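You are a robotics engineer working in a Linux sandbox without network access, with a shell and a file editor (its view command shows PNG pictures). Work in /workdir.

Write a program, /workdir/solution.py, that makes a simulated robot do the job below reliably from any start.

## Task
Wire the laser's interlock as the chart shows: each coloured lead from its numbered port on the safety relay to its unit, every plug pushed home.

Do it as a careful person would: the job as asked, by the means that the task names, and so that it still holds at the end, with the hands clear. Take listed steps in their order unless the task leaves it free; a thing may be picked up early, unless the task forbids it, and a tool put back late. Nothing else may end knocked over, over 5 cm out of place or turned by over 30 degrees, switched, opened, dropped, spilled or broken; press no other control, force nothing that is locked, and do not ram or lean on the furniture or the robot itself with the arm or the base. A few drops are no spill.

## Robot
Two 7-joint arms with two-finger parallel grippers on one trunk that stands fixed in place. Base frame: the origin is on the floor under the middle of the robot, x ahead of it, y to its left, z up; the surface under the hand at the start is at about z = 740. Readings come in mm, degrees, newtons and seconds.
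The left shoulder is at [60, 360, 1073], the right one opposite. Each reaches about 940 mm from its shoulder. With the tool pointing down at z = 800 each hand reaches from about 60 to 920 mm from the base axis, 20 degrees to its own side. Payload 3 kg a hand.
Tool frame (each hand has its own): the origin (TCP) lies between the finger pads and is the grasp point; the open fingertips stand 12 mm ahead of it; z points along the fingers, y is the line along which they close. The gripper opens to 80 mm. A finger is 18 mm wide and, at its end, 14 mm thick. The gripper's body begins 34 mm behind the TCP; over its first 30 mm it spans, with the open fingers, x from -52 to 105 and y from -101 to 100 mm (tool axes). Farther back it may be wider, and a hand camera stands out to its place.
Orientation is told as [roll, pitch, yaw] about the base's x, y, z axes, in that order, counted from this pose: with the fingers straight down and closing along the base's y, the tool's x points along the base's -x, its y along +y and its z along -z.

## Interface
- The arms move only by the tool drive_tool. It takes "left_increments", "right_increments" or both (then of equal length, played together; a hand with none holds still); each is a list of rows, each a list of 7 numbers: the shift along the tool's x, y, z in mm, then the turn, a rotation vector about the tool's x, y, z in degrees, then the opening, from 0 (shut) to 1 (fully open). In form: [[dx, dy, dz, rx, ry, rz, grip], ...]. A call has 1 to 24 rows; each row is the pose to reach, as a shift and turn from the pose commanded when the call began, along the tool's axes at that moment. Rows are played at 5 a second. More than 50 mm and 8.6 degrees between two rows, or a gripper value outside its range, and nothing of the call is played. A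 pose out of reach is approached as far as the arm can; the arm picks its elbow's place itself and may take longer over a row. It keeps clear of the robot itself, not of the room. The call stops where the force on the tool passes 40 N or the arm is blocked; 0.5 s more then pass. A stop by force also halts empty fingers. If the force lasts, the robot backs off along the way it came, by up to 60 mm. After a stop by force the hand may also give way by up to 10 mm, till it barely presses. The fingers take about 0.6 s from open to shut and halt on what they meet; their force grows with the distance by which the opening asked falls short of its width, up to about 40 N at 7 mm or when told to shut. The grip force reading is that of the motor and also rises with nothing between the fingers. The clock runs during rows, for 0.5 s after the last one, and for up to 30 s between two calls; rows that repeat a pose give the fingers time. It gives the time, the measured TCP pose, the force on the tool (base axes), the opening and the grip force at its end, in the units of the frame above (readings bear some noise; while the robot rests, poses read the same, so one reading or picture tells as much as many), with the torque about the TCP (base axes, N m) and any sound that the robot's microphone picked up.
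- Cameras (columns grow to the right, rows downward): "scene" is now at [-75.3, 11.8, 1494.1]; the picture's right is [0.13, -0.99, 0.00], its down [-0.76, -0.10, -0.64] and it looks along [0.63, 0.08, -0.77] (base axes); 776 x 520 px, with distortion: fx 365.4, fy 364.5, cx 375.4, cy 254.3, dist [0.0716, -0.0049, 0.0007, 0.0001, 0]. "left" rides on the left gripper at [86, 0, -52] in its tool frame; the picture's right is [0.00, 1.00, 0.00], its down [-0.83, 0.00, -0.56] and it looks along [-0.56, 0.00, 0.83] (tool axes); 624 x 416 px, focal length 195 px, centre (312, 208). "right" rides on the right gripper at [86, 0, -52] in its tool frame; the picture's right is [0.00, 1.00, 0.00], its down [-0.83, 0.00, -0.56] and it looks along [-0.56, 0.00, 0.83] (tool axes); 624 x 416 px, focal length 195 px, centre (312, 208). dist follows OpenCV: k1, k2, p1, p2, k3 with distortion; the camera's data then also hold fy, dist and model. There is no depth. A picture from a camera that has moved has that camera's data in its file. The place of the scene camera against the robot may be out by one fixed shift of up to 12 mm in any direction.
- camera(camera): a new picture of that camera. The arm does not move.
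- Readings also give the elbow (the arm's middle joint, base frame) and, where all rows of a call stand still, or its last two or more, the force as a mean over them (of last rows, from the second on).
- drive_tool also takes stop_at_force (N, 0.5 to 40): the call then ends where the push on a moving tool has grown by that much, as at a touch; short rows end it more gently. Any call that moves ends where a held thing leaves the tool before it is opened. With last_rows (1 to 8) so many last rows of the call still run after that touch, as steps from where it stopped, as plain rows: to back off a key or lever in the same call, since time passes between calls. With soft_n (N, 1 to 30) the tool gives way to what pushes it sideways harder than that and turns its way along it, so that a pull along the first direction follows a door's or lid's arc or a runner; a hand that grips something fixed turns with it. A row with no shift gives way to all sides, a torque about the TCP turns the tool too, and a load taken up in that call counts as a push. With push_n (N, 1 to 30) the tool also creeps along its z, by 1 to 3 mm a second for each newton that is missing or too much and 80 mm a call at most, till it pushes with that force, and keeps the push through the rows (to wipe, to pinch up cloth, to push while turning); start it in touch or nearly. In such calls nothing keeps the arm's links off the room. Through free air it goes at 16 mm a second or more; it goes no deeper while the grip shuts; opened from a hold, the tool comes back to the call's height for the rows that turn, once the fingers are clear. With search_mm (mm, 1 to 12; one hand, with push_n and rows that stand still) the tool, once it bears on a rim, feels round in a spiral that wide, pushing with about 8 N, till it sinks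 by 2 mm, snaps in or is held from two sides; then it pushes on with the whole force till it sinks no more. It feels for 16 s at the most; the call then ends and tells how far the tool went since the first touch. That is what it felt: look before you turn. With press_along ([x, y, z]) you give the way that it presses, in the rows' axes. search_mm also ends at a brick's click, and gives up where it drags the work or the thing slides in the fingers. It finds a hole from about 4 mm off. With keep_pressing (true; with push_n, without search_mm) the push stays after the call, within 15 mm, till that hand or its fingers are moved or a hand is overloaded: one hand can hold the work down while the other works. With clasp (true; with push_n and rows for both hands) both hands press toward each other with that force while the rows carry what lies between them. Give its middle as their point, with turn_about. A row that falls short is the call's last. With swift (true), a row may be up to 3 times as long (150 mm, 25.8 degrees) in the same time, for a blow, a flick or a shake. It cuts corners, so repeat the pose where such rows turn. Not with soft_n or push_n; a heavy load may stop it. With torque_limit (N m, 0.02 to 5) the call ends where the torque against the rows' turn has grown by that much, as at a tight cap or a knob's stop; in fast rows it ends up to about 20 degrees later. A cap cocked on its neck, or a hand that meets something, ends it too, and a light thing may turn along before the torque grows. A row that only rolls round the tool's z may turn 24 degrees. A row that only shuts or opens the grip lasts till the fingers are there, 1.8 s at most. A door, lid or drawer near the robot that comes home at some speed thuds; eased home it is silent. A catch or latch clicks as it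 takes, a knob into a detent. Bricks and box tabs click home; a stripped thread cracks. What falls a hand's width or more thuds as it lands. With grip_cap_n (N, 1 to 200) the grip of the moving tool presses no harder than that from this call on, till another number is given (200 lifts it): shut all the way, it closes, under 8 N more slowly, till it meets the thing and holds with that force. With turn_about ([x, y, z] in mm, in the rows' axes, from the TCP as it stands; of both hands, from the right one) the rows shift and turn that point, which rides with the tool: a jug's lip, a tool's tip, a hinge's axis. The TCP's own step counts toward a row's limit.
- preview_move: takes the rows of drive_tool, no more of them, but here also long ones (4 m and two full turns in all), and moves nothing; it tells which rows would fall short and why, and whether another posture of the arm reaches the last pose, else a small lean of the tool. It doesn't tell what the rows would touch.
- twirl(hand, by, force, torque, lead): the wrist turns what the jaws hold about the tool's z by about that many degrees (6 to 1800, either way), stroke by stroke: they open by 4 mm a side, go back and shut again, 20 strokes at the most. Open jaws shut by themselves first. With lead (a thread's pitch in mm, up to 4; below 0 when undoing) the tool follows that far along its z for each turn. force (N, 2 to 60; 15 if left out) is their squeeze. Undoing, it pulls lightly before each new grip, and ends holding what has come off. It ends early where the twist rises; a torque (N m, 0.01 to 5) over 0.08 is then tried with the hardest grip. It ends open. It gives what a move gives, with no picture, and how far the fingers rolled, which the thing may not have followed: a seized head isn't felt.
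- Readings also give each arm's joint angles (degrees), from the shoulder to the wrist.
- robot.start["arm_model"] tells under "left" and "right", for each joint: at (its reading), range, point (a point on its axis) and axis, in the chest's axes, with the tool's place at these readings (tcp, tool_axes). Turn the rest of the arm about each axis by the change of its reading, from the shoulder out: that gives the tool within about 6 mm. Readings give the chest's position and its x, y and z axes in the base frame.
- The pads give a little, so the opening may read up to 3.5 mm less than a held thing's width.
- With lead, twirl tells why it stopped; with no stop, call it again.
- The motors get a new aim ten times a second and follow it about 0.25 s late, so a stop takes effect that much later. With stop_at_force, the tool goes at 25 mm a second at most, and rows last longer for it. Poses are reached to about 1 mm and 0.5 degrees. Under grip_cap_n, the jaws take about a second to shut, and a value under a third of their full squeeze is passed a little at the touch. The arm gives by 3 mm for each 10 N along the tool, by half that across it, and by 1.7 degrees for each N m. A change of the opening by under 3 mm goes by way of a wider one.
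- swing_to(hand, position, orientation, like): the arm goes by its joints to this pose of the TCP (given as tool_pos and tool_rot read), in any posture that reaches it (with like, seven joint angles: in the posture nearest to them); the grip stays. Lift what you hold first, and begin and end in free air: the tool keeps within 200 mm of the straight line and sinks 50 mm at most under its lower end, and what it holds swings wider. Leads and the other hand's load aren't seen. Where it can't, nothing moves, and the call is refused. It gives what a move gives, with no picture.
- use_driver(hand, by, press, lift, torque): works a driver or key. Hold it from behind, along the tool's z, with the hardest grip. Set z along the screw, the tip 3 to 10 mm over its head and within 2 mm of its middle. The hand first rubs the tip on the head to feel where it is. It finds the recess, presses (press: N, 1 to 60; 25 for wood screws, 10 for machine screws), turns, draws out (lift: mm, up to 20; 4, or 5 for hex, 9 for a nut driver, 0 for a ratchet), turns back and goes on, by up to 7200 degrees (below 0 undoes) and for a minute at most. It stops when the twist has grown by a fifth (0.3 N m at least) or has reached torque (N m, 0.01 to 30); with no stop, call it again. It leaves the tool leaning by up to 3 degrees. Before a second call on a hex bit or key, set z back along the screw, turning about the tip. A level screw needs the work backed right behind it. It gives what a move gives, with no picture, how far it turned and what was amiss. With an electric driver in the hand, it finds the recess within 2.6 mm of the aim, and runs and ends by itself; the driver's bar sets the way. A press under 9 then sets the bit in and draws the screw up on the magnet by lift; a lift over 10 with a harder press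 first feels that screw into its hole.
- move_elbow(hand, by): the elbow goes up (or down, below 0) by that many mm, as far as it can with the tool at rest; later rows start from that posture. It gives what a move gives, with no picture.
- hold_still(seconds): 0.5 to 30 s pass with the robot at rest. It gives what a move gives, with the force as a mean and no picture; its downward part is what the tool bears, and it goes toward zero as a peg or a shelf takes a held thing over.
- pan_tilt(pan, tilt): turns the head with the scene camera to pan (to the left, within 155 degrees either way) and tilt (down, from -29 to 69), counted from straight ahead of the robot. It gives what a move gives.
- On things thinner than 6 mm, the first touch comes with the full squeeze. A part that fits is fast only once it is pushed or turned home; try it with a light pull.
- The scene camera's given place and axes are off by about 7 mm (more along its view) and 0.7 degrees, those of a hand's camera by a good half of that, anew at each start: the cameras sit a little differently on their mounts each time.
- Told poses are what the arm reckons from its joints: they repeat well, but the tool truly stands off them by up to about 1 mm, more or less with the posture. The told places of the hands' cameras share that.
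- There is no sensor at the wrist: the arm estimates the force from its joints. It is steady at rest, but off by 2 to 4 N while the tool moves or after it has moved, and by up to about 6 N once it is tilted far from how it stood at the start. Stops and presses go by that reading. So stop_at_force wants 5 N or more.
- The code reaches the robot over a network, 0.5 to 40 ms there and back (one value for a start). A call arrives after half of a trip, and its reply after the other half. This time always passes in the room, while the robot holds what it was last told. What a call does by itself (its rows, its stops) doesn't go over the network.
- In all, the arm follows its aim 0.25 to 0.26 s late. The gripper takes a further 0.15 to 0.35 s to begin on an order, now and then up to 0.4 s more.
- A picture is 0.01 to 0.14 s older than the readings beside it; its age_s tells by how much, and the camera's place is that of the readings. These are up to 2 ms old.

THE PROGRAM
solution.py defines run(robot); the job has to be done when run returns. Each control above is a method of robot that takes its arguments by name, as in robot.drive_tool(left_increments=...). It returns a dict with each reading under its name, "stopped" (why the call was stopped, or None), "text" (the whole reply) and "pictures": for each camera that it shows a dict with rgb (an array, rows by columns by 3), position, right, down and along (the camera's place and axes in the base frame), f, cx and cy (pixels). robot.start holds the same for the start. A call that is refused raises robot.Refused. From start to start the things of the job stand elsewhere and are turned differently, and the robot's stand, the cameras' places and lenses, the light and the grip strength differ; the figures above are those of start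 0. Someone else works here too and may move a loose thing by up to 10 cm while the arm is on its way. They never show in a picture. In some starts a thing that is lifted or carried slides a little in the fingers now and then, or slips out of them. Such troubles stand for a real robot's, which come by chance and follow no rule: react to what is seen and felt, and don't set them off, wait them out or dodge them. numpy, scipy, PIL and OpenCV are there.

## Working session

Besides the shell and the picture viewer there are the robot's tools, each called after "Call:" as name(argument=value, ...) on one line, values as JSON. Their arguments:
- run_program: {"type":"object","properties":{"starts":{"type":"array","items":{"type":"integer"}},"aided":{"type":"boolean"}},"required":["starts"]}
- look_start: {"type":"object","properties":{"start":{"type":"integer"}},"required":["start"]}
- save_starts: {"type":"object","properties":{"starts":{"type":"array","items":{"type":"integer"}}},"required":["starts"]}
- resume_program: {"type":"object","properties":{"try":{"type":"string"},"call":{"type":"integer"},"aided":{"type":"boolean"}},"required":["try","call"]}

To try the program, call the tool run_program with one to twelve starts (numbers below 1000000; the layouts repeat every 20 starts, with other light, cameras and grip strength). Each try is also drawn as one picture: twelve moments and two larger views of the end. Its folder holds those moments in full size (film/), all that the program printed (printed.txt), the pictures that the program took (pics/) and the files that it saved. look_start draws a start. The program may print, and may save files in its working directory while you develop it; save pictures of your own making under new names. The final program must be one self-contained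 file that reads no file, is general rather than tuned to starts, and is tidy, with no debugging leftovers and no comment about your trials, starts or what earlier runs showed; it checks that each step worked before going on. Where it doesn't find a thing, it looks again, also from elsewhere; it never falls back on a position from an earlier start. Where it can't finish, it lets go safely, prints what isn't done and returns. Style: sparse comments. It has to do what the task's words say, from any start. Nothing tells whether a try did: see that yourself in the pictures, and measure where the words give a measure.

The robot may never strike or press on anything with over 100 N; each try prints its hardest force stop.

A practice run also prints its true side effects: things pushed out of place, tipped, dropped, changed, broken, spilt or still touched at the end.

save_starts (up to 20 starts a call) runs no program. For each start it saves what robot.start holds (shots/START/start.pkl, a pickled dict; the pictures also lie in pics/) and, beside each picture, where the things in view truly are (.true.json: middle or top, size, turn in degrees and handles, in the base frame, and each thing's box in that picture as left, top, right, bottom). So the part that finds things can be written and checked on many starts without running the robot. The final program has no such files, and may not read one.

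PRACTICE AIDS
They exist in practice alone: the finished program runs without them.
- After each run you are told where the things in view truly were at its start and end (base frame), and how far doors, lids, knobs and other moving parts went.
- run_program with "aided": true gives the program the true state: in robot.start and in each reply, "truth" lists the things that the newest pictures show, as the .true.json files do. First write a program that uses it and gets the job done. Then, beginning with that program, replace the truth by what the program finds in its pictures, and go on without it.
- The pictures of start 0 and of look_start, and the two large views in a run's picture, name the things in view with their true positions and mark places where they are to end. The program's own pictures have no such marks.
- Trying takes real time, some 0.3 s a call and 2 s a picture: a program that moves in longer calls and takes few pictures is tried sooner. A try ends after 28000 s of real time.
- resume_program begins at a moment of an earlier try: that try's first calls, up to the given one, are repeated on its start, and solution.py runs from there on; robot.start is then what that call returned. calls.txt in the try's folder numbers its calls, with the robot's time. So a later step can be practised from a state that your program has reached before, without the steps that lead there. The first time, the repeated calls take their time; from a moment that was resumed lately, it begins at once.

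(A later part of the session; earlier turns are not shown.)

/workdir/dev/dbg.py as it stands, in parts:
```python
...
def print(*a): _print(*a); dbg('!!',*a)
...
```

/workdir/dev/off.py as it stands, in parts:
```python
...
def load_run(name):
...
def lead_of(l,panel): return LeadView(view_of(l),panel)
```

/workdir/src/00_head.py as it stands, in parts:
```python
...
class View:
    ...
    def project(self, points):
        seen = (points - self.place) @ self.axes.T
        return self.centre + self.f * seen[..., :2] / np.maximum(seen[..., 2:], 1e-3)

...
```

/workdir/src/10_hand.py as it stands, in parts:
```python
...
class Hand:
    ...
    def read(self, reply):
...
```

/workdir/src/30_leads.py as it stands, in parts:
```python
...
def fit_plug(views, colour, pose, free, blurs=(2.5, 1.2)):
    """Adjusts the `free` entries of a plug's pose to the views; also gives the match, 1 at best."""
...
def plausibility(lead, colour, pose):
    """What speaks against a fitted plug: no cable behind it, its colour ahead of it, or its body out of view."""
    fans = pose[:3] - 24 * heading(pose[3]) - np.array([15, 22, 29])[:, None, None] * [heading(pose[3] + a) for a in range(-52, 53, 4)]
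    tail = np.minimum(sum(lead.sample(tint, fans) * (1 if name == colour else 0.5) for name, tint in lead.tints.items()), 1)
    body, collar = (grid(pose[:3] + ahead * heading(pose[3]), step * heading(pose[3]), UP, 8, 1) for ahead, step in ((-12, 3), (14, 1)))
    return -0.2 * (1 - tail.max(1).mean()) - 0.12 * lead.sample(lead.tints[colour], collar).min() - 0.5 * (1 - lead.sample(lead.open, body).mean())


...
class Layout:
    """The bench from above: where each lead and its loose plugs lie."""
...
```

Call:
run_program(starts=[1,2,4,13,14,15,17,18], aided=true)

```text
start 1: the program ran to its end; ended at 850 s after 531 calls; force stops 0; side effects: none; picture: runs/023_start1/film.png
truly, at the start (base frame, mm): green lead middle [512.0, -9.0, 744.0]; green plug middle [635.0, -20.0, 748.0], turned -122.0 degrees; green plug middle [581.0, -118.0, 747.0], turned -123.0 degrees; red lead middle [529.0, 112.0, 746.0]; red plug middle [573.0, 224.0, 747.0], turned -56.0 degrees; red plug middle [676.0, 115.0, 747.0], turned -70.0 degrees; orange lead middle [520.0, 394.0, 743.0]; orange plug middle [603.0, 492.0, 747.0], turned -68.0 degrees; orange plug middle [648.0, 380.0, 747.0], turned -68.0 degrees; white lead middle [627.0, -273.0, 743.0]; white plug middle [712.0, -176.0, 747.0], turned -69.0 degrees; white plug middle [754.0, -289.0, 747.0], turned -69.0 degrees; blue lead middle [532.0, 106.0, 744.0]; blue plug middle [657.0, 162.0, 747.0], turned -89.0 degrees; blue plug middle [633.0, 46.0, 747.0], turned -89.0 degrees
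truly, at the end (base frame, mm): green lead middle [633.0, 98.0, 760.0]; green plug middle [729.0, 219.0, 780.0], turned -90.0 degrees; green plug middle [729.0, -25.0, 779.0], turned -90.0 degrees; red lead middle [631.0, 295.0, 758.0]; red plug middle [729.0, 410.0, 780.0], turned -90.0 degrees; red plug middle [729.0, 182.0, 780.0], turned -90.0 degrees; orange lead middle [638.0, 13.0, 762.0]; orange plug middle [729.0, 145.0, 779.0], turned -90.0 degrees; orange plug middle [729.0, -120.0, 780.0], turned -90.0 degrees; white lead middle [627.0, 211.0, 758.0]; white plug middle [729.0, 315.0, 780.0], turned -90.0 degrees; white plug middle [729.0, 108.0, 780.0], turned -90.0 degrees; blue lead middle [647.0, -72.0, 758.0]; blue plug middle [729.0, 71.0, 780.0], turned -90.0 degrees; blue plug middle [729.0, -214.0, 779.0], turned -91.0 degrees
All leads are wired as the chart shows.

start 2: the program ran to its end; ended at 880 s after 561 calls; force stops 0; side effects: none; picture: runs/023_start2/film.png
truly, at the start (base frame, mm): green lead middle [334.0, 28.0, 744.0]; green plug middle [454.0, 73.0, 747.0], turned -97.0 degrees; green plug middle [439.0, -45.0, 747.0], turned -97.0 degrees; red lead middle [409.0, 237.0, 743.0]; red plug middle [510.0, 316.0, 747.0], turned -80.0 degrees; red plug middle [531.0, 198.0, 747.0], turned -80.0 degrees; orange lead middle [430.0, 504.0, 743.0]; orange plug middle [558.0, 504.0, 747.0], turned -118.0 degrees; orange plug middle [502.0, 398.0, 747.0], turned -118.0 degrees; white lead middle [332.0, -272.0, 743.0]; white plug middle [427.0, -186.0, 747.0], turned -76.0 degrees; white plug middle [457.0, -302.0, 747.0], turned -76.0 degrees; blue lead middle [403.0, 89.0, 743.0]; blue plug middle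 [514.0, 154.0, 747.0], turned -88.0 degrees; blue plug middle [519.0, 34.0, 747.0], turned -88.0 degrees
truly, at the end (base frame, mm): green lead middle [483.0, 99.0, 762.0]; green plug middle [579.0, -25.0, 779.0], turned -7.0 degrees; green plug middle [579.0, 219.0, 780.0], turned 89.0 degrees; red lead middle [481.0, 294.0, 759.0]; red plug middle [579.0, 410.0, 780.0], turned -90.0 degrees; red plug middle [579.0, 182.0, 780.0], turned -90.0 degrees; orange lead middle [488.0, 10.0, 760.0]; orange plug middle [579.0, -120.0, 779.0], turned 90.0 degrees; orange plug middle [579.0, 144.0, 779.0], turned 93.0 degrees; white lead middle [476.0, 213.0, 761.0]; white plug middle [579.0, 315.0, 779.0], turned -90.0 degrees; white plug middle [579.0, 108.0, 780.0], turned -90.0 degrees; blue lead middle [496.0, -72.0, 762.0]; blue plug middle [579.0, 71.0, 780.0], turned -90.0 degrees; blue plug middle [579.0, -215.0, 780.0], turned -90.0 degrees
All leads are wired as the chart shows.

start 4: the program ran to its end; ended at 893 s after 537 calls; force stops 0; side effects: none; picture: runs/023_start4/film.png
truly, at the start (base frame, mm): green lead middle [524.0, -184.0, 744.0]; green plug middle [590.0, -73.0, 748.0], turned -58.0 degrees; green plug middle [652.0, -177.0, 747.0], turned -59.0 degrees; red lead middle [566.0, 148.0, 743.0]; red plug middle [690.0, 182.0, 747.0], turned -102.0 degrees; red plug middle [664.0, 65.0, 747.0], turned -102.0 degrees; orange lead middle [510.0, 288.0, 743.0]; orange plug middle [625.0, 344.0, 747.0], turned -92.0 degrees; orange plug middle [621.0, 224.0, 747.0], turned -92.0 degrees; white lead middle [536.0, -360.0, 743.0]; white plug middle [655.0, -311.0, 747.0], turned -96.0 degrees; white plug middle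 [643.0, -431.0, 747.0], turned -96.0 degrees; blue lead middle [572.0, -61.0, 743.0]; blue plug middle [676.0, 13.0, 747.0], turned -83.0 degrees; blue plug middle [692.0, -106.0, 747.0], turned -83.0 degrees
truly, at the end (base frame, mm): green lead middle [634.0, -53.0, 759.0]; green plug middle [729.0, 69.0, 780.0], turned -90.0 degrees; green plug middle [730.0, -175.0, 780.0], turned -90.0 degrees; red lead middle [631.0, 145.0, 758.0]; red plug middle [729.0, 260.0, 780.0], turned -90.0 degrees; red plug middle [729.0, 32.0, 780.0], turned -90.0 degrees; orange lead middle [637.0, -135.0, 764.0]; orange plug middle [729.0, -5.0, 780.0], turned -90.0 degrees; orange plug middle [730.0, -270.0, 780.0], turned -90.0 degrees; white lead middle [627.0, 62.0, 759.0]; white plug middle [729.0, 165.0, 779.0], turned -90.0 degrees; white plug middle [730.0, -42.0, 780.0], turned -90.0 degrees; blue lead middle [648.0, -222.0, 758.0]; blue plug middle [729.0, -79.0, 780.0], turned -90.0 degrees; blue plug middle [730.0, -365.0, 780.0], turned -90.0 degrees
All leads are wired as the chart shows.

start 13: the program ran to its end; ended at 862 s after 545 calls; force stops 0; side effects: none; picture: runs/023_start13/film.png
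truly, at the start (base frame, mm): green lead middle [461.0, -62.0, 743.0]; green plug middle [589.0, -58.0, 747.0], turned -116.0 degrees; green plug middle [536.0, -166.0, 747.0], turned -116.0 degrees; red lead middle [473.0, 218.0, 743.0]; red plug middle [580.0, 286.0, 747.0], turned -88.0 degrees; red plug middle [592.0, 166.0, 747.0], turned -86.0 degrees; orange lead middle [462.0, 316.0, 745.0]; orange plug middle [587.0, 333.0, 747.0], turned -110.0 degrees; orange plug middle [549.0, 220.0, 747.0], turned -112.0 degrees; white lead middle [520.0, -387.0, 743.0]; white plug middle [586.0, -277.0, 747.0], turned -59.0 degrees; white plug middle [647.0, -380.0, 747.0], turned -59.0 degrees; blue lead middle [465.0, 67.0, 743.0]; blue plug middle [582.0, 120.0, 747.0], turned -93.0 degrees; blue plug middle [575.0, 0.0, 747.0], turned -93.0 degrees
truly, at the end (base frame, mm): green lead middle [535.0, 48.0, 757.0]; green plug middle [629.0, 169.0, 780.0], turned -90.0 degrees; green plug middle [630.0, -75.0, 780.0], turned -90.0 degrees; red lead middle [531.0, 246.0, 759.0]; red plug middle [629.0, 360.0, 780.0], turned -90.0 degrees; red plug middle [629.0, 132.0, 780.0], turned -90.0 degrees; orange lead middle [537.0, -35.0, 761.0]; orange plug middle [629.0, 95.0, 780.0], turned -90.0 degrees; orange plug middle [629.0, -169.0, 780.0], turned -92.0 degrees; white lead middle [527.0, 160.0, 760.0]; white plug middle [629.0, 265.0, 780.0], turned -90.0 degrees; white plug middle [629.0, 58.0, 780.0], turned -90.0 degrees; blue lead middle [546.0, -122.0, 762.0]; blue plug middle [629.0, 21.0, 780.0], turned -90.0 degrees; blue plug middle [630.0, -265.0, 780.0], turned -90.0 degrees
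All leads are wired as the chart shows.

start 14: the program ran to its end; ended at 813 s after 521 calls; force stops 0; side effects: none; picture: runs/023_start14/film.png
truly, at the start (base frame, mm): green lead middle [440.0, -104.0, 743.0]; green plug middle [527.0, -11.0, 747.0], turned -75.0 degrees; green plug middle [567.0, -125.0, 747.0], turned -71.0 degrees; red lead middle [470.0, 148.0, 743.0]; red plug middle [567.0, 232.0, 747.0], turned -75.0 degrees; red plug middle [593.0, 115.0, 747.0], turned -79.0 degrees; orange lead middle [459.0, 381.0, 743.0]; orange plug middle [549.0, 473.0, 747.0], turned -73.0 degrees; orange plug middle [585.0, 358.0, 747.0], turned -73.0 degrees; white lead middle [369.0, -96.0, 742.0]; white plug middle [488.0, -88.0, 748.0], turned -119.0 degrees; white plug middle [457.0, -190.0, 747.0], turned -109.0 degrees; blue lead middle [473.0, 99.0, 744.0]; blue plug middle [590.0, 151.0, 747.0], turned -91.0 degrees; blue plug middle [582.0, 36.0, 747.0], turned -94.0 degrees
truly, at the end (base frame, mm): green lead middle [533.0, 98.0, 760.0]; green plug middle [629.0, 219.0, 780.0], turned -90.0 degrees; green plug middle [629.0, -25.0, 780.0], turned -90.0 degrees; red lead middle [531.0, 295.0, 758.0]; red plug middle [629.0, 410.0, 780.0], turned -90.0 degrees; red plug middle [629.0, 182.0, 780.0], turned -90.0 degrees; orange lead middle [538.0, 13.0, 763.0]; orange plug middle [629.0, 145.0, 780.0], turned -90.0 degrees; orange plug middle [629.0, -120.0, 779.0], turned -90.0 degrees; white lead middle [527.0, 212.0, 757.0]; white plug middle [629.0, 315.0, 780.0], turned -90.0 degrees; white plug middle [629.0, 108.0, 780.0], turned -90.0 degrees; blue lead middle [546.0, -72.0, 763.0]; blue plug middle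 [629.0, 71.0, 780.0], turned -90.0 degrees; blue plug middle [629.0, -215.0, 780.0], turned -90.0 degrees
the lead slipped out of the fingers
the lead slipped out of the fingers
the lead slipped out of the fingers
All leads are wired as the chart shows.

start 15: the program ran to its end; ended at 839 s after 522 calls; force stops 0; side effects: none; picture: runs/023_start15/film.png
truly, at the start (base frame, mm): green lead middle [446.0, -69.0, 743.0]; green plug middle [559.0, -5.0, 747.0], turned -89.0 degrees; green plug middle [559.0, -125.0, 747.0], turned -89.0 degrees; red lead middle [496.0, 115.0, 743.0]; red plug middle [573.0, 216.0, 747.0], turned -69.0 degrees; red plug middle [630.0, 96.0, 747.0], turned -70.0 degrees; orange lead middle [513.0, 403.0, 743.0]; orange plug middle [620.0, 474.0, 747.0], turned -84.0 degrees; orange plug middle [631.0, 355.0, 747.0], turned -84.0 degrees; white lead middle [419.0, -169.0, 744.0]; white plug middle [511.0, -82.0, 747.0], turned -71.0 degrees; white plug middle [541.0, -180.0, 747.0], turned -68.0 degrees; blue lead middle [476.0, 105.0, 744.0]; blue plug middle [600.0, 138.0, 747.0], turned -100.0 degrees; blue plug middle [576.0, 38.0, 747.0], turned -95.0 degrees
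truly, at the end (base frame, mm): green lead middle [583.0, 97.0, 761.0]; green plug middle [679.0, 219.0, 780.0], turned -90.0 degrees; green plug middle [679.0, -25.0, 780.0], turned -90.0 degrees; red lead middle [581.0, 298.0, 760.0]; red plug middle [679.0, 410.0, 779.0], turned -90.0 degrees; red plug middle [679.0, 182.0, 780.0], turned -90.0 degrees; orange lead middle [589.0, 12.0, 761.0]; orange plug middle [679.0, 145.0, 780.0], turned -90.0 degrees; orange plug middle [679.0, -120.0, 780.0], turned -90.0 degrees; white lead middle [576.0, 209.0, 759.0]; white plug middle [679.0, 315.0, 780.0], turned -88.0 degrees; white plug middle [679.0, 109.0, 780.0], turned -91.0 degrees; blue lead middle [596.0, -72.0, 761.0]; blue plug middle [679.0, 71.0, 780.0], turned -89.0 degrees; blue plug middle [680.0, -215.0, 780.0], turned -91.0 degrees
the lead slipped out of the fingers
the lead slipped out of the fingers
the lead slipped out of the fingers
All leads are wired as the chart shows.

start 17: the program ran to its end; ended at 793 s after 522 calls; force stops 0; side effects: none; picture: runs/023_start17/film.png
truly, at the start (base frame, mm): green lead middle [431.0, 82.0, 743.0]; green plug middle [541.0, 149.0, 747.0], turned -85.0 degrees; green plug middle [547.0, 29.0, 747.0], turned -87.0 degrees; red lead middle [467.0, 304.0, 743.0]; red plug middle [580.0, 365.0, 747.0], turned -90.0 degrees; red plug middle [581.0, 245.0, 747.0], turned -90.0 degrees; orange lead middle [417.0, 465.0, 743.0]; orange plug middle [505.0, 558.0, 747.0], turned -71.0 degrees; orange plug middle [544.0, 445.0, 747.0], turned -71.0 degrees; white lead middle [449.0, -151.0, 743.0]; white plug middle [519.0, -44.0, 747.0], turned -61.0 degrees; white plug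 middle [577.0, -149.0, 747.0], turned -61.0 degrees; blue lead middle [447.0, 129.0, 744.0]; blue plug middle [557.0, 187.0, 747.0], turned -88.0 degrees; blue plug middle [564.0, 76.0, 747.0], turned -89.0 degrees
truly, at the end (base frame, mm): green lead middle [534.0, 147.0, 758.0]; green plug middle [629.0, 269.0, 780.0], turned -90.0 degrees; green plug middle [629.0, 25.0, 780.0], turned -90.0 degrees; red lead middle [531.0, 345.0, 759.0]; red plug middle [629.0, 460.0, 781.0], turned -90.0 degrees; red plug middle [629.0, 232.0, 780.0], turned -91.0 degrees; orange lead middle [538.0, 63.0, 761.0]; orange plug middle [629.0, 195.0, 780.0], turned -89.0 degrees; orange plug middle [629.0, -70.0, 780.0], turned -90.0 degrees; white lead middle [526.0, 262.0, 761.0]; white plug middle [629.0, 365.0, 780.0], turned -90.0 degrees; white plug middle [629.0, 158.0, 780.0], turned -90.0 degrees; blue lead middle [545.0, -22.0, 765.0]; blue plug middle [629.0, 121.0, 780.0], turned -90.0 degrees; blue plug middle [629.0, -165.0, 780.0], turned -90.0 degrees
the lead slipped out of the fingers
the lead slipped out of the fingers
the lead slipped out of the fingers
All leads are wired as the chart shows.

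start 18: the program ran to its end; ended at 854 s after 555 calls; force stops 0; side effects: none; picture: runs/023_start18/film.png
truly, at the start (base frame, mm): green lead middle [515.0, -61.0, 743.0]; green plug middle [643.0, -57.0, 747.0], turned -116.0 degrees; green plug middle [590.0, -165.0, 747.0], turned -116.0 degrees; red lead middle [469.0, 154.0, 745.0]; red plug middle [593.0, 183.0, 747.0], turned -104.0 degrees; red plug middle [564.0, 67.0, 747.0], turned -106.0 degrees; orange lead middle [530.0, 292.0, 743.0]; orange plug middle [646.0, 347.0, 747.0], turned -93.0 degrees; orange plug middle [640.0, 227.0, 747.0], turned -93.0 degrees; white lead middle [543.0, -358.0, 743.0]; white plug middle [633.0, -267.0, 747.0], turned -73.0 degrees; white plug middle [668.0, -382.0, 747.0], turned -73.0 degrees; blue lead middle [521.0, 82.0, 743.0]; blue plug middle [643.0, 121.0, 747.0], turned -100.0 degrees; blue plug middle [622.0, 3.0, 747.0], turned -100.0 degrees
truly, at the end (base frame, mm): green lead middle [583.0, 49.0, 758.0]; green plug middle [679.0, 169.0, 780.0], turned -90.0 degrees; green plug middle [679.0, -74.0, 779.0], turned -91.0 degrees; red lead middle [580.0, 247.0, 758.0]; red plug middle [679.0, 360.0, 780.0], turned -90.0 degrees; red plug middle [679.0, 133.0, 779.0], turned -91.0 degrees; orange lead middle [589.0, -36.0, 759.0]; orange plug middle [679.0, 95.0, 780.0], turned -90.0 degrees; orange plug middle [679.0, -170.0, 779.0], turned -90.0 degrees; white lead middle [576.0, 160.0, 760.0]; white plug middle [679.0, 265.0, 780.0], turned -90.0 degrees; white plug middle [679.0, 58.0, 780.0], turned -90.0 degrees; blue lead middle [597.0, -121.0, 759.0]; blue plug middle [679.0, 21.0, 780.0], turned -90.0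 degrees; blue plug middle [679.0, -264.0, 780.0], turned -91.0 degrees
the lead slipped out of the fingers
the lead slipped out of the fingers
the lead slipped out of the fingers
All leads are wired as the chart shows.
```

```bash
cd /workdir; for s in 1 2 4 13; do echo == $s; grep -E 'MOVE|!!|INSPECT' runs/023_start$s/dbg.txt | cut -c1-150 | awk '!seen[substr($0,10,28)]++' | head -22; done; for s in 14 15 17 18; do echo == $s; grep -E '!!|INSPECT' runs/023_start$s/dbg.txt | cut -c1-150; done
```

```text
== 1
  0    0 !! MODE AB
 51   82 MOVE right white [-178.2 -403.8    3. ] 71 -> [-235.  -407.9   45. ] hoist -407 at 235 cable grip 0.0 cpu 0.4
 59   94 MOVE right white [-172.3 -448.     3. ] -63 -> [-235.  -447.9   45. ] hoist -447 at 235 cable grip 0.0 cpu 0.4
 67  105 MOVE right white [-123.  -481.8    3. ] 5 -> [-235.  -487.9   45. ] hoist -487 at 235 cable grip 0.0 cpu 0.5
 75  116 MOVE right white [-173.6 -445.3    3. ] -65 -> [-235.  -447.9   45. ] hoist -447 at 235 cable grip 0.0 cpu 0.5
 96  159 MOVE left red [-176.8   75.4    7.3] 34 -> unit of port 2 hoist 165 at 50  grip 0.0 cpu 0.5
132  222 MOVE left red [-22.  265.2  40. ] 0 -> unit of port 2 hoist 165 at 50 unit of port 2 grip 0.0 cpu 0.4
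183  309 MOVE left red [-149.7  149.9    7.3] -25 -> port 2   grip 0.0 cpu 0.3
216  358 MOVE right white [ -73.1 -480.6    7.3] 12 -> port 4 hoist 22 at 85  grip 1.8 cpu 0.3
252  416 MOVE left white [-165.7   62.8    7.3] 35 -> unit of port 4   grip 0.0 cpu 0.3
286  466 MOVE right green [-168.4 -261.6    7.3] -32 -> [ -95.  -407.9   45. ] hoist -307 at 50  grip 0.0 cpu 0.9
316  515 MOVE right blue [ -83.1 -147.9    7.3] 10 -> unit of port 5 hoist -220 at 50  grip 0.0 cpu 0.3
353  578 MOVE right blue [-130.8 -217.3    7.3] 28 -> port 5   grip 0.0 cpu 0.3
385  623 MOVE right green [ -93.7 -411.1    7.3] 16 -> unit of port 1 hoist -110 at 85  grip 0.0 cpu 0.3
420  676 MOVE left green [-150.   -56.5    7.3] 31 -> port 1   grip 0.0 cpu 0.2
453  724 MOVE left orange [-147.2  343.9    7.3] 21 -> port 3 hoist -100 at 85  grip 0.0 cpu 0.2
489  783 MOVE left orange [-180.  -157.1    7.3] -51 -> unit of port 3   grip 0.0 cpu 0.1
528  841 INSPECT {'u2': 0.5, 'p2': 0.0, 'p3': 0.1, 'u3': -1.2, 'p1': 0.0, 'u1': 0.0, 'p5': -0.0, 'u5': 0.3, 'u4': -0.8, 'p4': -0.6}
531  850 !! All leads are wired as the chart shows.
== 2
  0    0 !! MODE AB
 50   70 MOVE left orange [-185.1  420.7    3. ] 14 -> [-235.   472.4   45. ] hoist 472 at 235 cable grip 0.0 cpu 1.7
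 58   80 MOVE left orange [-177.6  421.4    3. ] 1 -> [-235.   432.4   45. ] hoist 432 at 235 cable grip 0.0 cpu 1.6
 75  102 MOVE left orange [-167.7  421.1    3. ] -15 -> [-235.   432.4   45. ] hoist 432 at 235 cable grip 0.0 cpu 0.8
 95  148 MOVE left red [-68.1  50.7   7.3] 10 -> port 2   grip 0.0 cpu 0.5
127  196 MOVE left red [-21.5  36.9  40.2] 0 -> port 2 hoist 136 at 50 port 2 grip 0.0 cpu 0.4
178  274 MOVE left red [-156.3  157.     7.3] 39 -> unit of port 2   grip 0.0 cpu 0.5
212  327 MOVE right green [-145.5  -71.5    7.3] -7 -> [ -95.  -527.6   45. ] hoist -627 at 50  grip 1.7 cpu 1.1
242  378 MOVE right blue [ -81.2 -112.4    7.3] 2 -> unit of port 5 hoist -259 at 50  grip 0.0 cpu 0.5
277  433 MOVE right blue [-114.4 -245.5    7.3] 21 -> port 5   grip 0.0 cpu 0.3
309  473 MOVE left orange [-75.2 386.7   7.3] -60 -> port 3 hoist -80 at 85  grip 0.0 cpu 1.5
345  537 MOVE left orange [-175.9 -107.5    7.3] -43 -> unit of port 3   grip 0.0 cpu 0.4
377  590 MOVE right green [-142.6 -638.9    7.3] 90 -> unit of port 1 hoist -49 at 85  grip 2.5 cpu 1.2
420  669 MOVE right green [-139.4  -66.2    7.3] 51 -> port 1   grip 24.9 cpu 0.4
453  719 MOVE left white [-171.2 -331.9    7.3] 14 -> unit of port 4 hoist 89 at 85  grip 0.0 cpu 1.5
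494  795 MOVE left white [-21.5 169.7  40.2] 0 -> unit of port 4 hoist 89 at 85 unit of port 4 grip 0.0 cpu 0.1
520  819 MOVE left white [-198.1   20.9    7.3] -57 -> port 4   grip 0.0 cpu 0.4
559  875 INSPECT {'u2': -0.2, 'p2': -0.1, 'p3': 0.3, 'u3': -0.5, 'p1': 0.1, 'u1': 0.8, 'p5': -0.3, 'u5': 0.0, 'u4': 0.0, 'p4': -0.5}
561  880 !! All leads are wired as the chart shows.
== 4
  0    0 !! MODE AB
 50   74 MOVE right white [-253.5 -400.7    3. ] -46 -> [-235.  -407.2   45. ] hoist -407 at 235 cable grip 0.0 cpu 0.4
 58   83 MOVE left orange [-234.5  349.8    3. ] 9 -> [-235.   352.8   45. ] hoist 352 at 235 cable grip 0.0 cpu 0.5
 67   97 MOVE right white [-252.5 -402.5    3. ] -43 -> [-235.  -407.2   45. ] hoist -407 at 235 cable grip 0.0 cpu 0.4
 75  108 MOVE right white [-252.3 -402.5    3. ] -43 -> [-235.  -407.2   45. ] hoist -407 at 235 cable grip 0.0 cpu 0.4
 95  149 MOVE left red [-60.5 187.8   7.3] -13 -> unit of port 2   grip 0.0 cpu 0.5
127  193 MOVE left red [-21.7 264.6  39.9] 0 -> unit of port 2 hoist 164 at 50 unit of port 2 grip 0.0 cpu 0.4
179  281 MOVE left red [-159.3  137.7    7.3] -36 -> port 2   grip 0.0 cpu 0.3
213  333 MOVE left green [ -97.3 -175.5    7.3] 31 -> [-95.  432.8  45. ] hoist 532 at 50  grip 0.0 cpu 0.6
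245  394 MOVE right blue [ -57.9 -103.     7.3] 7 -> unit of port 5 hoist -258 at 50  grip 0.0 cpu 0.3
281  456 MOVE right blue [-113.6 -244.5    7.3] 21 -> port 5   grip 0.0 cpu 0.2
315  511 MOVE left green [-92.7 431.2   7.3] 12 -> unit of port 1 hoist -69 at 50  grip 0.0 cpu 0.3
352  579 MOVE right green [-133.7  -56.2    7.3] 25 -> port 1   grip 0.0 cpu 0.2
384  627 MOVE right white [-132.6 -499.1    7.3] -89 -> unit of port 4 hoist 89 at 85  grip 0.0 cpu 0.2
423  704 MOVE left white [-166.5   57.1    7.3] -42 -> port 4   grip 0.0 cpu 0.2
457  753 MOVE left orange [-124.5  348.2    7.3] -2 -> port 3 hoist -100 at 85  grip 0.0 cpu 0.2
493  814 MOVE right orange [-174.7 -120.7    7.3] -43 -> unit of port 3   grip 0.1 cpu 0.1
535  888 INSPECT {'u2': 0.4, 'p2': 0.1, 'p3': -0.3, 'u3': -0.3, 'p1': -0.3, 'u1': -0.7, 'p5': -0.2, 'u5': -0.5, 'u4': -0.0, 'p4': -0.6}
537  893 !! All leads are wired as the chart shows.
== 13
  0    0 !! MODE AB
 51   71 MOVE right white [-185.6 -467.2    3. ] 76 -> [-235.  -487.5   45. ] hoist -487 at 235 cable grip 0.0 cpu 2.0
 60   84 MOVE right white [-185.7 -467.2    3. ] 76 -> [-235.  -527.5   45. ] hoist -527 at 235 cable grip 0.0 cpu 1.8
 68   95 MOVE right white [ -97.5 -536.2    3. ] 31 -> [-235.  -567.5   45. ] hoist -567 at 235 cable grip 0.0 cpu 1.3
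 78  106 MOVE right white [-187.6 -476.3    3. ] 79 -> [-235.  -527.5   45. ] hoist -527 at 235 cable grip 0.0 cpu 1.7
 98  151 MOVE left blue [-76.  -95.7   7.3] -3 -> [-95.  432.5  45. ] hoist 532 at 50  grip 0.0 cpu 1.0
129  204 MOVE left green [ -61.7 -152.     7.3] -25 -> port 1 hoist -25 at 50  grip 0.0 cpu 0.5
165  264 MOVE left green [-21.5  74.2  39.2] 0 -> port 1 hoist -25 at 50 port 1 grip 0.0 cpu 0.5
218  344 MOVE left green [-147.6  -43.8    7.3] -35 -> unit of port 1   grip 0.0 cpu 0.4
251  391 MOVE left blue [-159.3  556.3    7.3] 31 -> port 5 hoist -174 at 50  grip 0.0 cpu 0.3
288  460 MOVE left blue [-171.  -203.9    7.3] -41 -> unit of port 5   grip 0.0 cpu 0.5
322  517 MOVE left orange [-62.1 239.2   7.3] -19 -> port 3 hoist -100 at 85  grip 0.0 cpu 0.3
359  576 MOVE right orange [-158.8 -113.2    7.3] -28 -> unit of port 3   grip 4.0 cpu 0.3
394  626 MOVE left red [-70.6 189.9   7.3] 2 -> unit of port 2 hoist 165 at 50  grip 0.0 cpu 0.2
430  684 MOVE left red [-145.5  116.8    7.3] -39 -> port 2   grip 0.0 cpu 0.2
462  728 MOVE right white [ -54.6 -494.3    7.3] 37 -> port 4 hoist 42 at 85  grip 0.7 cpu 0.8
499  792 MOVE right white [-183.3   84.4    7.3] 38 -> unit of port 4   grip 0.0 cpu 0.4
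543  858 INSPECT {'u2': 0.1, 'p2': 0.2, 'p3': -0.0, 'u3': 0.3, 'p1': -0.3, 'u1': 0.0, 'p5': -0.1, 'u5': -0.2, 'u4': 0.0, 'p4': -0.4}
545  862 !! All leads are wired as the chart shows.
== 14
  0    0 !! MODE CD
 66   96 !! INJECT drop C [-96.    7.5 344.5]
 69  102 !! the lead slipped out of the fingers
198  322 !! INJECT drop D [-55.7 171.4  48.9]
200  326 !! the lead slipped out of the fingers
294  464 !! INJECT drop D [-55.7  74.8  49.8]
296  468 !! the lead slipped out of the fingers
519  808 INSPECT {'u2': 0.1, 'p2': 0.1, 'p3': -0.3, 'u3': -0.4, 'p1': 0.0, 'u1': 0.5, 'p5': -0.2, 'u5': -0.4, 'u4': -0.8, 'p4': -0.4}
521  813 !! All leads are wired as the chart shows.
== 15
  0    0 !! MODE CD
 66  100 !! INJECT drop C [ -95.2 -107.   344.8]
 69  106 !! the lead slipped out of the fingers
198  328 !! INJECT drop D [-55.1 -73.8  48.8]
200  331 !! the lead slipped out of the fingers
297  490 !! INJECT drop D [ -55.9 -266.4   49.3]
299  494 !! the lead slipped out of the fingers
520  834 INSPECT {'u2': 0.8, 'p2': 0.2, 'p3': -0.2, 'u3': -0.6, 'p1': -0.0, 'u1': 0.1, 'p5': 0.1, 'u5': 0.0, 'u4': 0.0, 'p4': -0.1}
522  840 !! All leads are wired as the chart shows.
== 17
  0    0 !! MODE DE
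163  237 !! INJECT drop E [-95.  249.  445.2]
165  240 !! the lead slipped out of the fingers
192  288 !! INJECT drop D [-54.3  -0.9  49.8]
194  291 !! the lead slipped out of the fingers
293  442 !! INJECT drop D [-55.9 264.4  49.4]
295  446 !! the lead slipped out of the fingers
520  789 INSPECT {'u2': -0.2, 'p2': 0.6, 'p3': -0.1, 'u3': -0.1, 'p1': -0.2, 'u1': -0.0, 'p5': 0.1, 'u5': -0.3, 'u4': -0.4, 'p4': -0.3}
522  793 !! All leads are wired as the chart shows.
== 18
  0    0 !! MODE DE
198  312 !! INJECT drop E [-94.5  25.8 444.9]
200  316 !! the lead slipped out of the fingers
229  367 !! INJECT drop D [-55.8 -71.8  49.1]
231  370 !! the lead slipped out of the fingers
290  451 !! INJECT drop D [ -55.1 -361.    47.8]
292  455 !! the lead slipped out of the fingers
553  850 INSPECT {'u2': -0.7, 'p2': 0.3, 'p3': -0.2, 'u3': 0.0, 'p1': -0.8, 'u1': 0.1, 'p5': -0.7, 'u5': -0.7, 'u4': -1.0, 'p4': -0.4}
555  854 !! All leads are wired as the chart shows.
```

View /workdir/runs/023_start2/film.png

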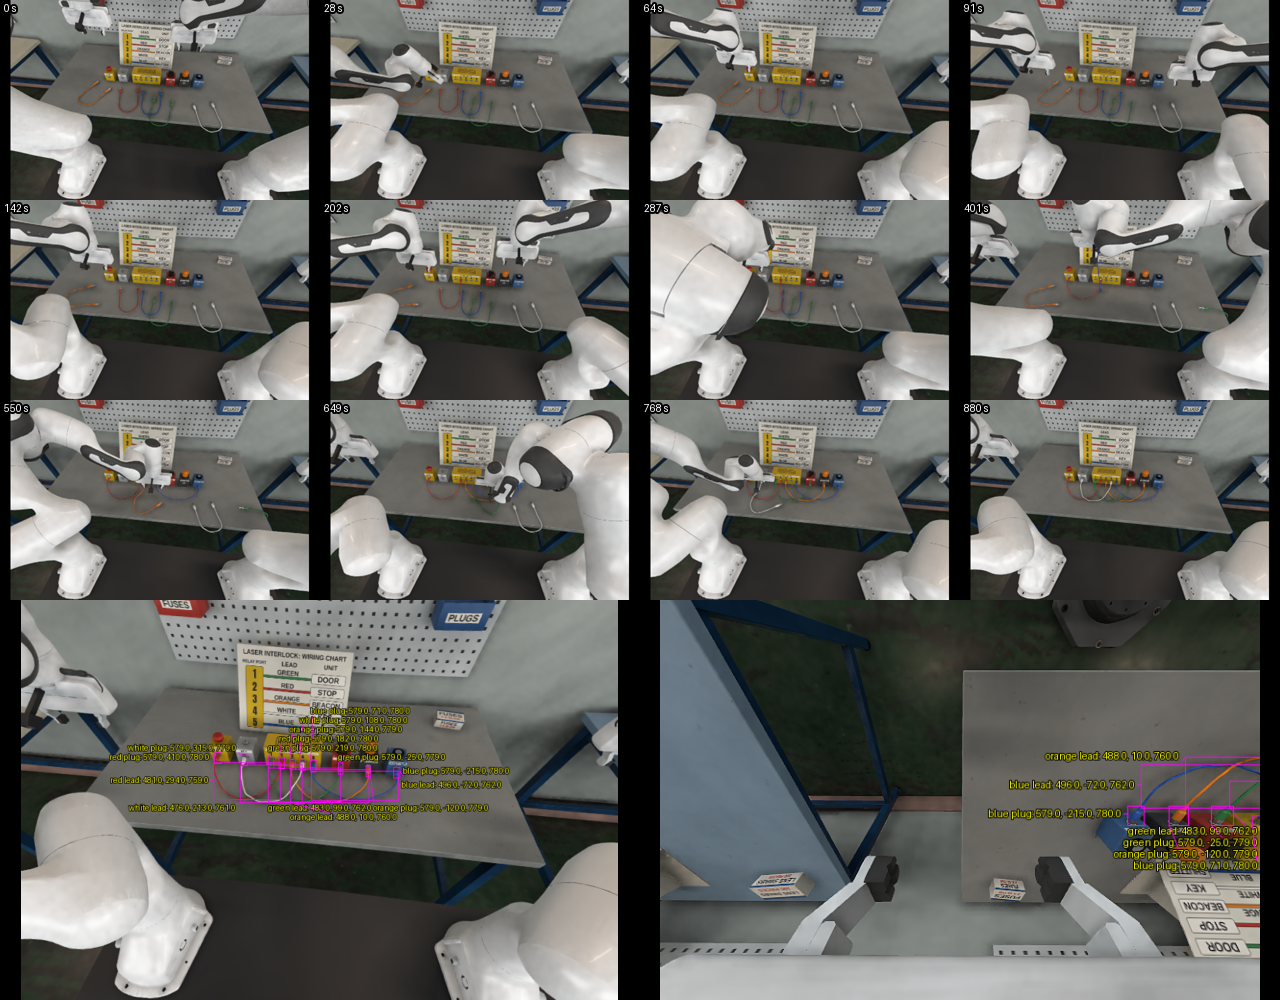

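```bash
cd /workdir; awk '$1>=409 && $1<=530' runs/023_start2/dbg.txt | grep -v OFF | cut -c1-210; cat dev/pics.py
```

```text
409  657    play r {'push_n': 5} [ -26.4 -169.2   47.6] F [-5.  -2.  -0.5] gap 13.2 []
410  659    play r {} [ -25.7 -169.3   47.1] F [-0.4 -1.3  0.2] gap 24.2 []
420  669 SEE {'green': [(-139, -66, 51)], 'white': [(-142, -448, 14), (-171, -331, 13)]} {} parks 0
420  669 MOVE right green [-139.4  -66.2    7.3] 51 -> port 1   grip 24.9 cpu 0.4
422  677    swing right [465.8  78.3 980. ] max x 492 (ends 492 465) min z 839
428  682    close [-139.7  -66.6    7.3] [51.1  0. ] best 25.9 [  0.  -25.   51.1] 26.0 1.5 truth [(array([ 6.1,  8. , -0.3]), -129.0, 90)]
433  689    play r {'stop_at_force': 8} [-140.1  -68.6   19.1] F [ 0.5 -2.2  0.7] gap 25.9 ["stopped in row 6 (right hand): the force on the tool changed by as much as was asked; the commanded pose now lies on 
434  690    play r {} [-140.3  -68.5   19.2] F [ 0.3 -2.3  2.2] gap 13.7 []
438  696    held -3.0 back 35.0 truth (array([ 12.5,   0.6, -11.9]), -179.0, 90)
440  700    play r {'stop_at_force': 8} [-28.3  74.6  51.4] F [-0.7 -1.  -1.1] gap 13.4 ["stopped in row 12 (right hand): the force on the tool changed by as much as was asked; the commanded pose now lies on th
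441  702    play r {'push_n': 22} [-22.6  74.8  51.3] F [-21.5  -8.8   1.5] gap 13.2 ['heard: snap']
442  704    play r {'push_n': 5} [-22.6  74.5  51.1] F [-5.1 -2.8 -0.2] gap 13.2 []
443  706    play r {} [-21.9  74.   51.4] F [-0.2 -1.6 -0.5] gap 24.2 []
453  719 SEE {'white': [(-142, -448, 13), (-171, -331, 14)]} {} parks 0
453  719 MOVE left white [-171.2 -331.9    7.3] 14 -> unit of port 4 hoist 89 at 85  grip 0.0 cpu 1.5
455  730    swing left [ 465.8 -187.4  980. ] max x 494 (ends 490 465) min z 727
461  734    close [-172.2 -332.1    7.3] [14.  0.] best 0.0 [  0. -25.  14.] 26.0 1.5 truth [(array([-1.5,  0.3, -0.3]), 14.0, 90)]
466  740    play l {'stop_at_force': 8} [-174.2 -332.5   16.5] F [ 0.  -1.8  0.1] gap 25.9 []
467  742    play l {} [-174.2 -332.6   16.5] F [ 0.1 -1.7  0.1] gap 13.7 []
473  758    held 0.0 back 35.0 truth (array([ 0.1,  0.9, -9. ]), -3.0, 99)
475  761    play l {'stop_at_force': 8} [-34.8 169.6  49.1] F [-1.1 -1.  -0.5] gap 13.2 ["stopped in row 9 (left hand): the force on the tool changed by as much as was asked; the commanded pose now lies on the 
476  768    play l {'push_n': 12, 'search_mm': 4} [-28.2 170.3  46.3] F [ 0.8 -1.4  0.7] gap 13.2 ['the left tool went since the first touch: [6.4, 0.6, -2.8]', 'stopped in row 7 (left hand): it sank and bears 
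477  770    play l {'push_n': 22} [-25.8 170.1  46.6] F [-20.7   1.5   4.2] gap 13.2 []
478  772    play l {'push_n': 5} [-25.4 170.3  46.6] F [-5.2 -1.5  0.4] gap 13.2 []
481  776    play l {} [-26.4 170.2  48.7] F [ 0.8 -1.8 -1.4] gap 13.2 []
482  778    play l {'push_n': 22} [-23.  170.   49.1] F [-21.6   2.5   1.9] gap 13.2 ['heard: snap']
483  780    play l {'push_n': 5} [-23.1 170.1  48.9] F [-5.5 -0.8 -0.2] gap 13.2 []
484  782    play l {} [-23.2 170.1  48.9] F [-0.3 -1.5 -0.9] gap 24.2 []
494  795 SEE {} {} parks 0
494  795 MOVE left white [-21.5 169.7  40.2] 0 -> unit of port 4 hoist 89 at 85 unit of port 4 grip 0.0 cpu 0.1
502  801 SEE {} {} parks 0
502  801 MOVE left white [-21.5 169.7  40.2] 0 -> unit of port 4 hoist 89 at 85 unit of port 4 grip 0.0 cpu 0.1
510  810 SEE {} {} parks 0
510  810 MOVE left white [-21.5 169.7  40.2] 0 -> unit of port 4 hoist 89 at 85 unit of port 4 grip 0.0 cpu 0.1
520  819 SEE {'white': [(-198, 20, -57)]} {} parks 0
520  819 MOVE left white [-198.1   20.9    7.3] -57 -> port 4   grip 0.0 cpu 0.4
528  830    close [-198.7   25.4    7.3] [-57.5   0. ] best 0.0 [  0.  -25.  -57.5] 26.0 1.5 truth [(array([-1.7,  1.4, -0.3]), -59.0, 90)]
exec(open('/workdir/dev/off.py').read())
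log,P=load_run(sys.argv[1]); out=[]
for n in sys.argv[2:]:
    l=min(log,key=lambda l:abs(l['n']-int(n))); im=np.clip(cv2.imread(l['file'])*1.3,0,255).astype(np.uint8); cv2.putText(im,f"{l['n']} {l['tag']} {l['side']}",(5,18),0,0.55,(0,255,255),2); out.append(im)
out+=[out[0]*0]*(len(out)%2 if len(out)>1 else 0); cv2.imwrite('/workdir/tmp/a.png',np.vstack([np.hstack(out[i:i+2]) for i in range(0,len(out),2)]))
```

```bash
cd /workdir; python3 - <<'E'
exec(open('/workdir/dev/off.py').read())
log,P=load_run('023_start2')
print([(l['n'],l['tag'],l['side']) for l in log if 484<l['n']<525])
S=[l for l in log if 484<l['n']<521 and l['tag']=='survey']
for k in range(0,len(S),2):
    V=[lead_of(l,P) for l in S[k:k+2]]
    lay=Layout(V,P,{c:set(e) for c,e in {'green':[1,'DOOR'],'red':['STOP',2],'orange':[3,'BEACON'],'white':['KEY'],'blue':[5,'SHUTTER']}.items()})
    print(k,lay.plugs['white'])
    for v in V:
        pose,m=fit_plug([v],'white',[P.face-198.7,P.sockets[3][1]+24,747.3,-58,0],[0,1,3]); print('   ',pose,round(m,2),round(plausibility(v,'white',pose),2))
E
python3 dev/pics.py 023_start2 490 494 498 502
```

```text
[(490, 'survey', 'left'), (494, 'survey', 'right'), (498, 'survey', 'right'), (502, 'survey', 'left'), (506, 'survey', 'left'), (510, 'survey', 'right'), (515, 'survey', 'right'), (520, 'survey', 'left')]
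0 []
    [397.4 166.2 747.3 -59.2   0. ] 0.78 -0.07
    [398.6 167.  747.3 -54.1   0. ] 0.86 -0.2
2 []
    [397.1 167.9 747.3 -59.3   0. ] 0.93 -0.0
    [396.1 167.7 747.3 -58.7   0. ] 0.79 -0.12
4 []
    [409.4 146.4 747.3 -50.8   0. ] 0.56 -0.0
    [397.1 168.6 747.3 -58.    0. ] 0.0 -0.7
6 [array([397.7, 165.5, 747.3, -57.3,   0. ])]
    [398.7 168.2 747.3 -49.2   0. ] 0.81 -0.2
    [397.6 165.4 747.3 -57.8   0. ] 0.78 -0.05
```

View /workdir/tmp/a.png

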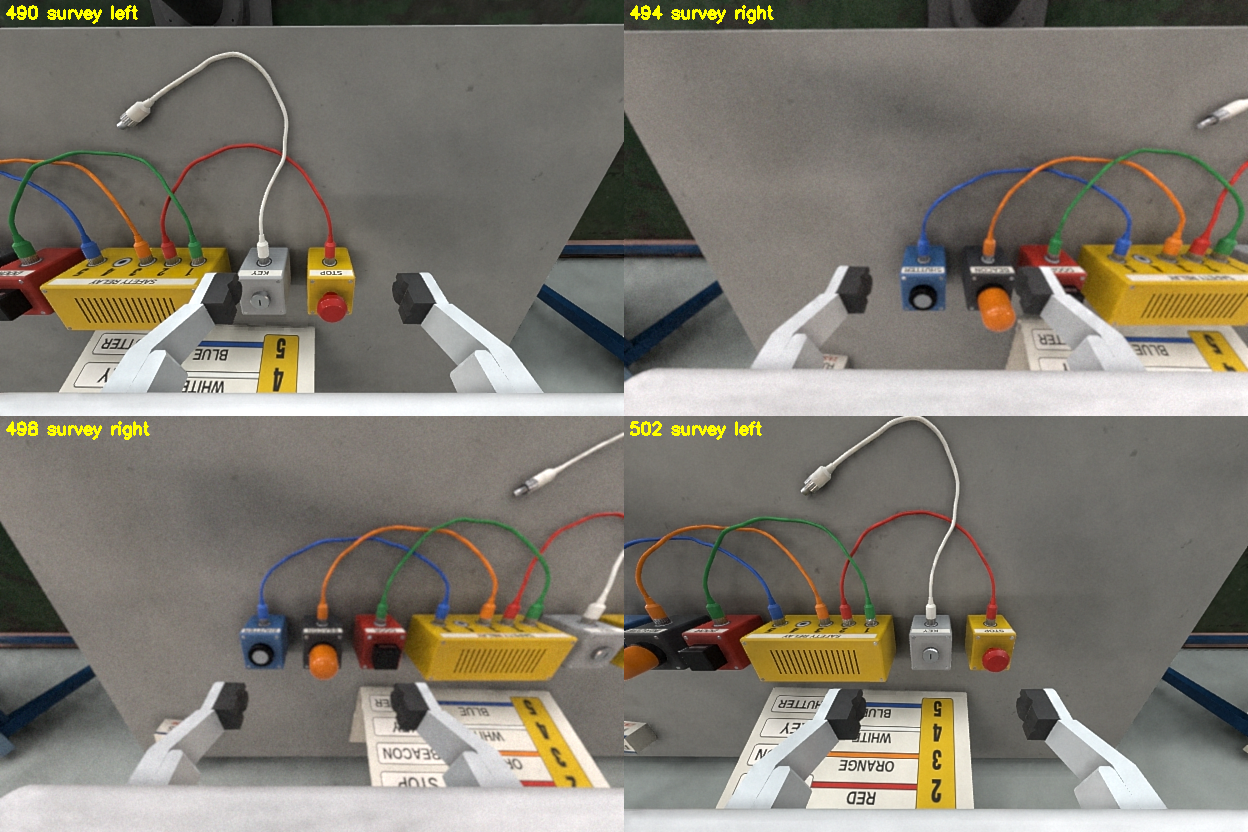

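```bash
cd /workdir; python3 - <<'E'
exec(open('/workdir/dev/off.py').read())
log,P=load_run('023_start2')
S=[l for l in log if 484<l['n']<530]
out=[]
for l in S:
    v=lead_of(l,P); u,w=v.view.project(np.array([P.face-198.7,P.sockets[3][1]+24,747.3])).astype(int)
    if not(40<u<584 and 30<w<380): continue
    h=40 if l['tag']=='survey' else 70
    box=np.s_[max(w-h,0):w+h,max(u-h,0):u+h]
    a=cv2.resize(v.view.rgb[box][...,::-1].astype(np.uint8),(240,240),interpolation=cv2.INTER_NEAREST); b=cv2.resize(np.dstack([v.tints['white'][box]*255]*3).astype(np.uint8),(240,240),interpolation=cv2.INTER_NEAREST)
    pose,m=fit_plug([v],'white',[P.face-198.7,P.sockets[3][1]+24,747.3,-58,0],[0,1,3])
    cv2.putText(a,'%d %.2f'%(l['n'],m),(5,18),0,.6,(0,255,255),2)
    out.append(np.vstack([a,b]))
cv2.imwrite('tmp/a.png',np.hstack(out[:6]))
E
```

```text
(no output)
```

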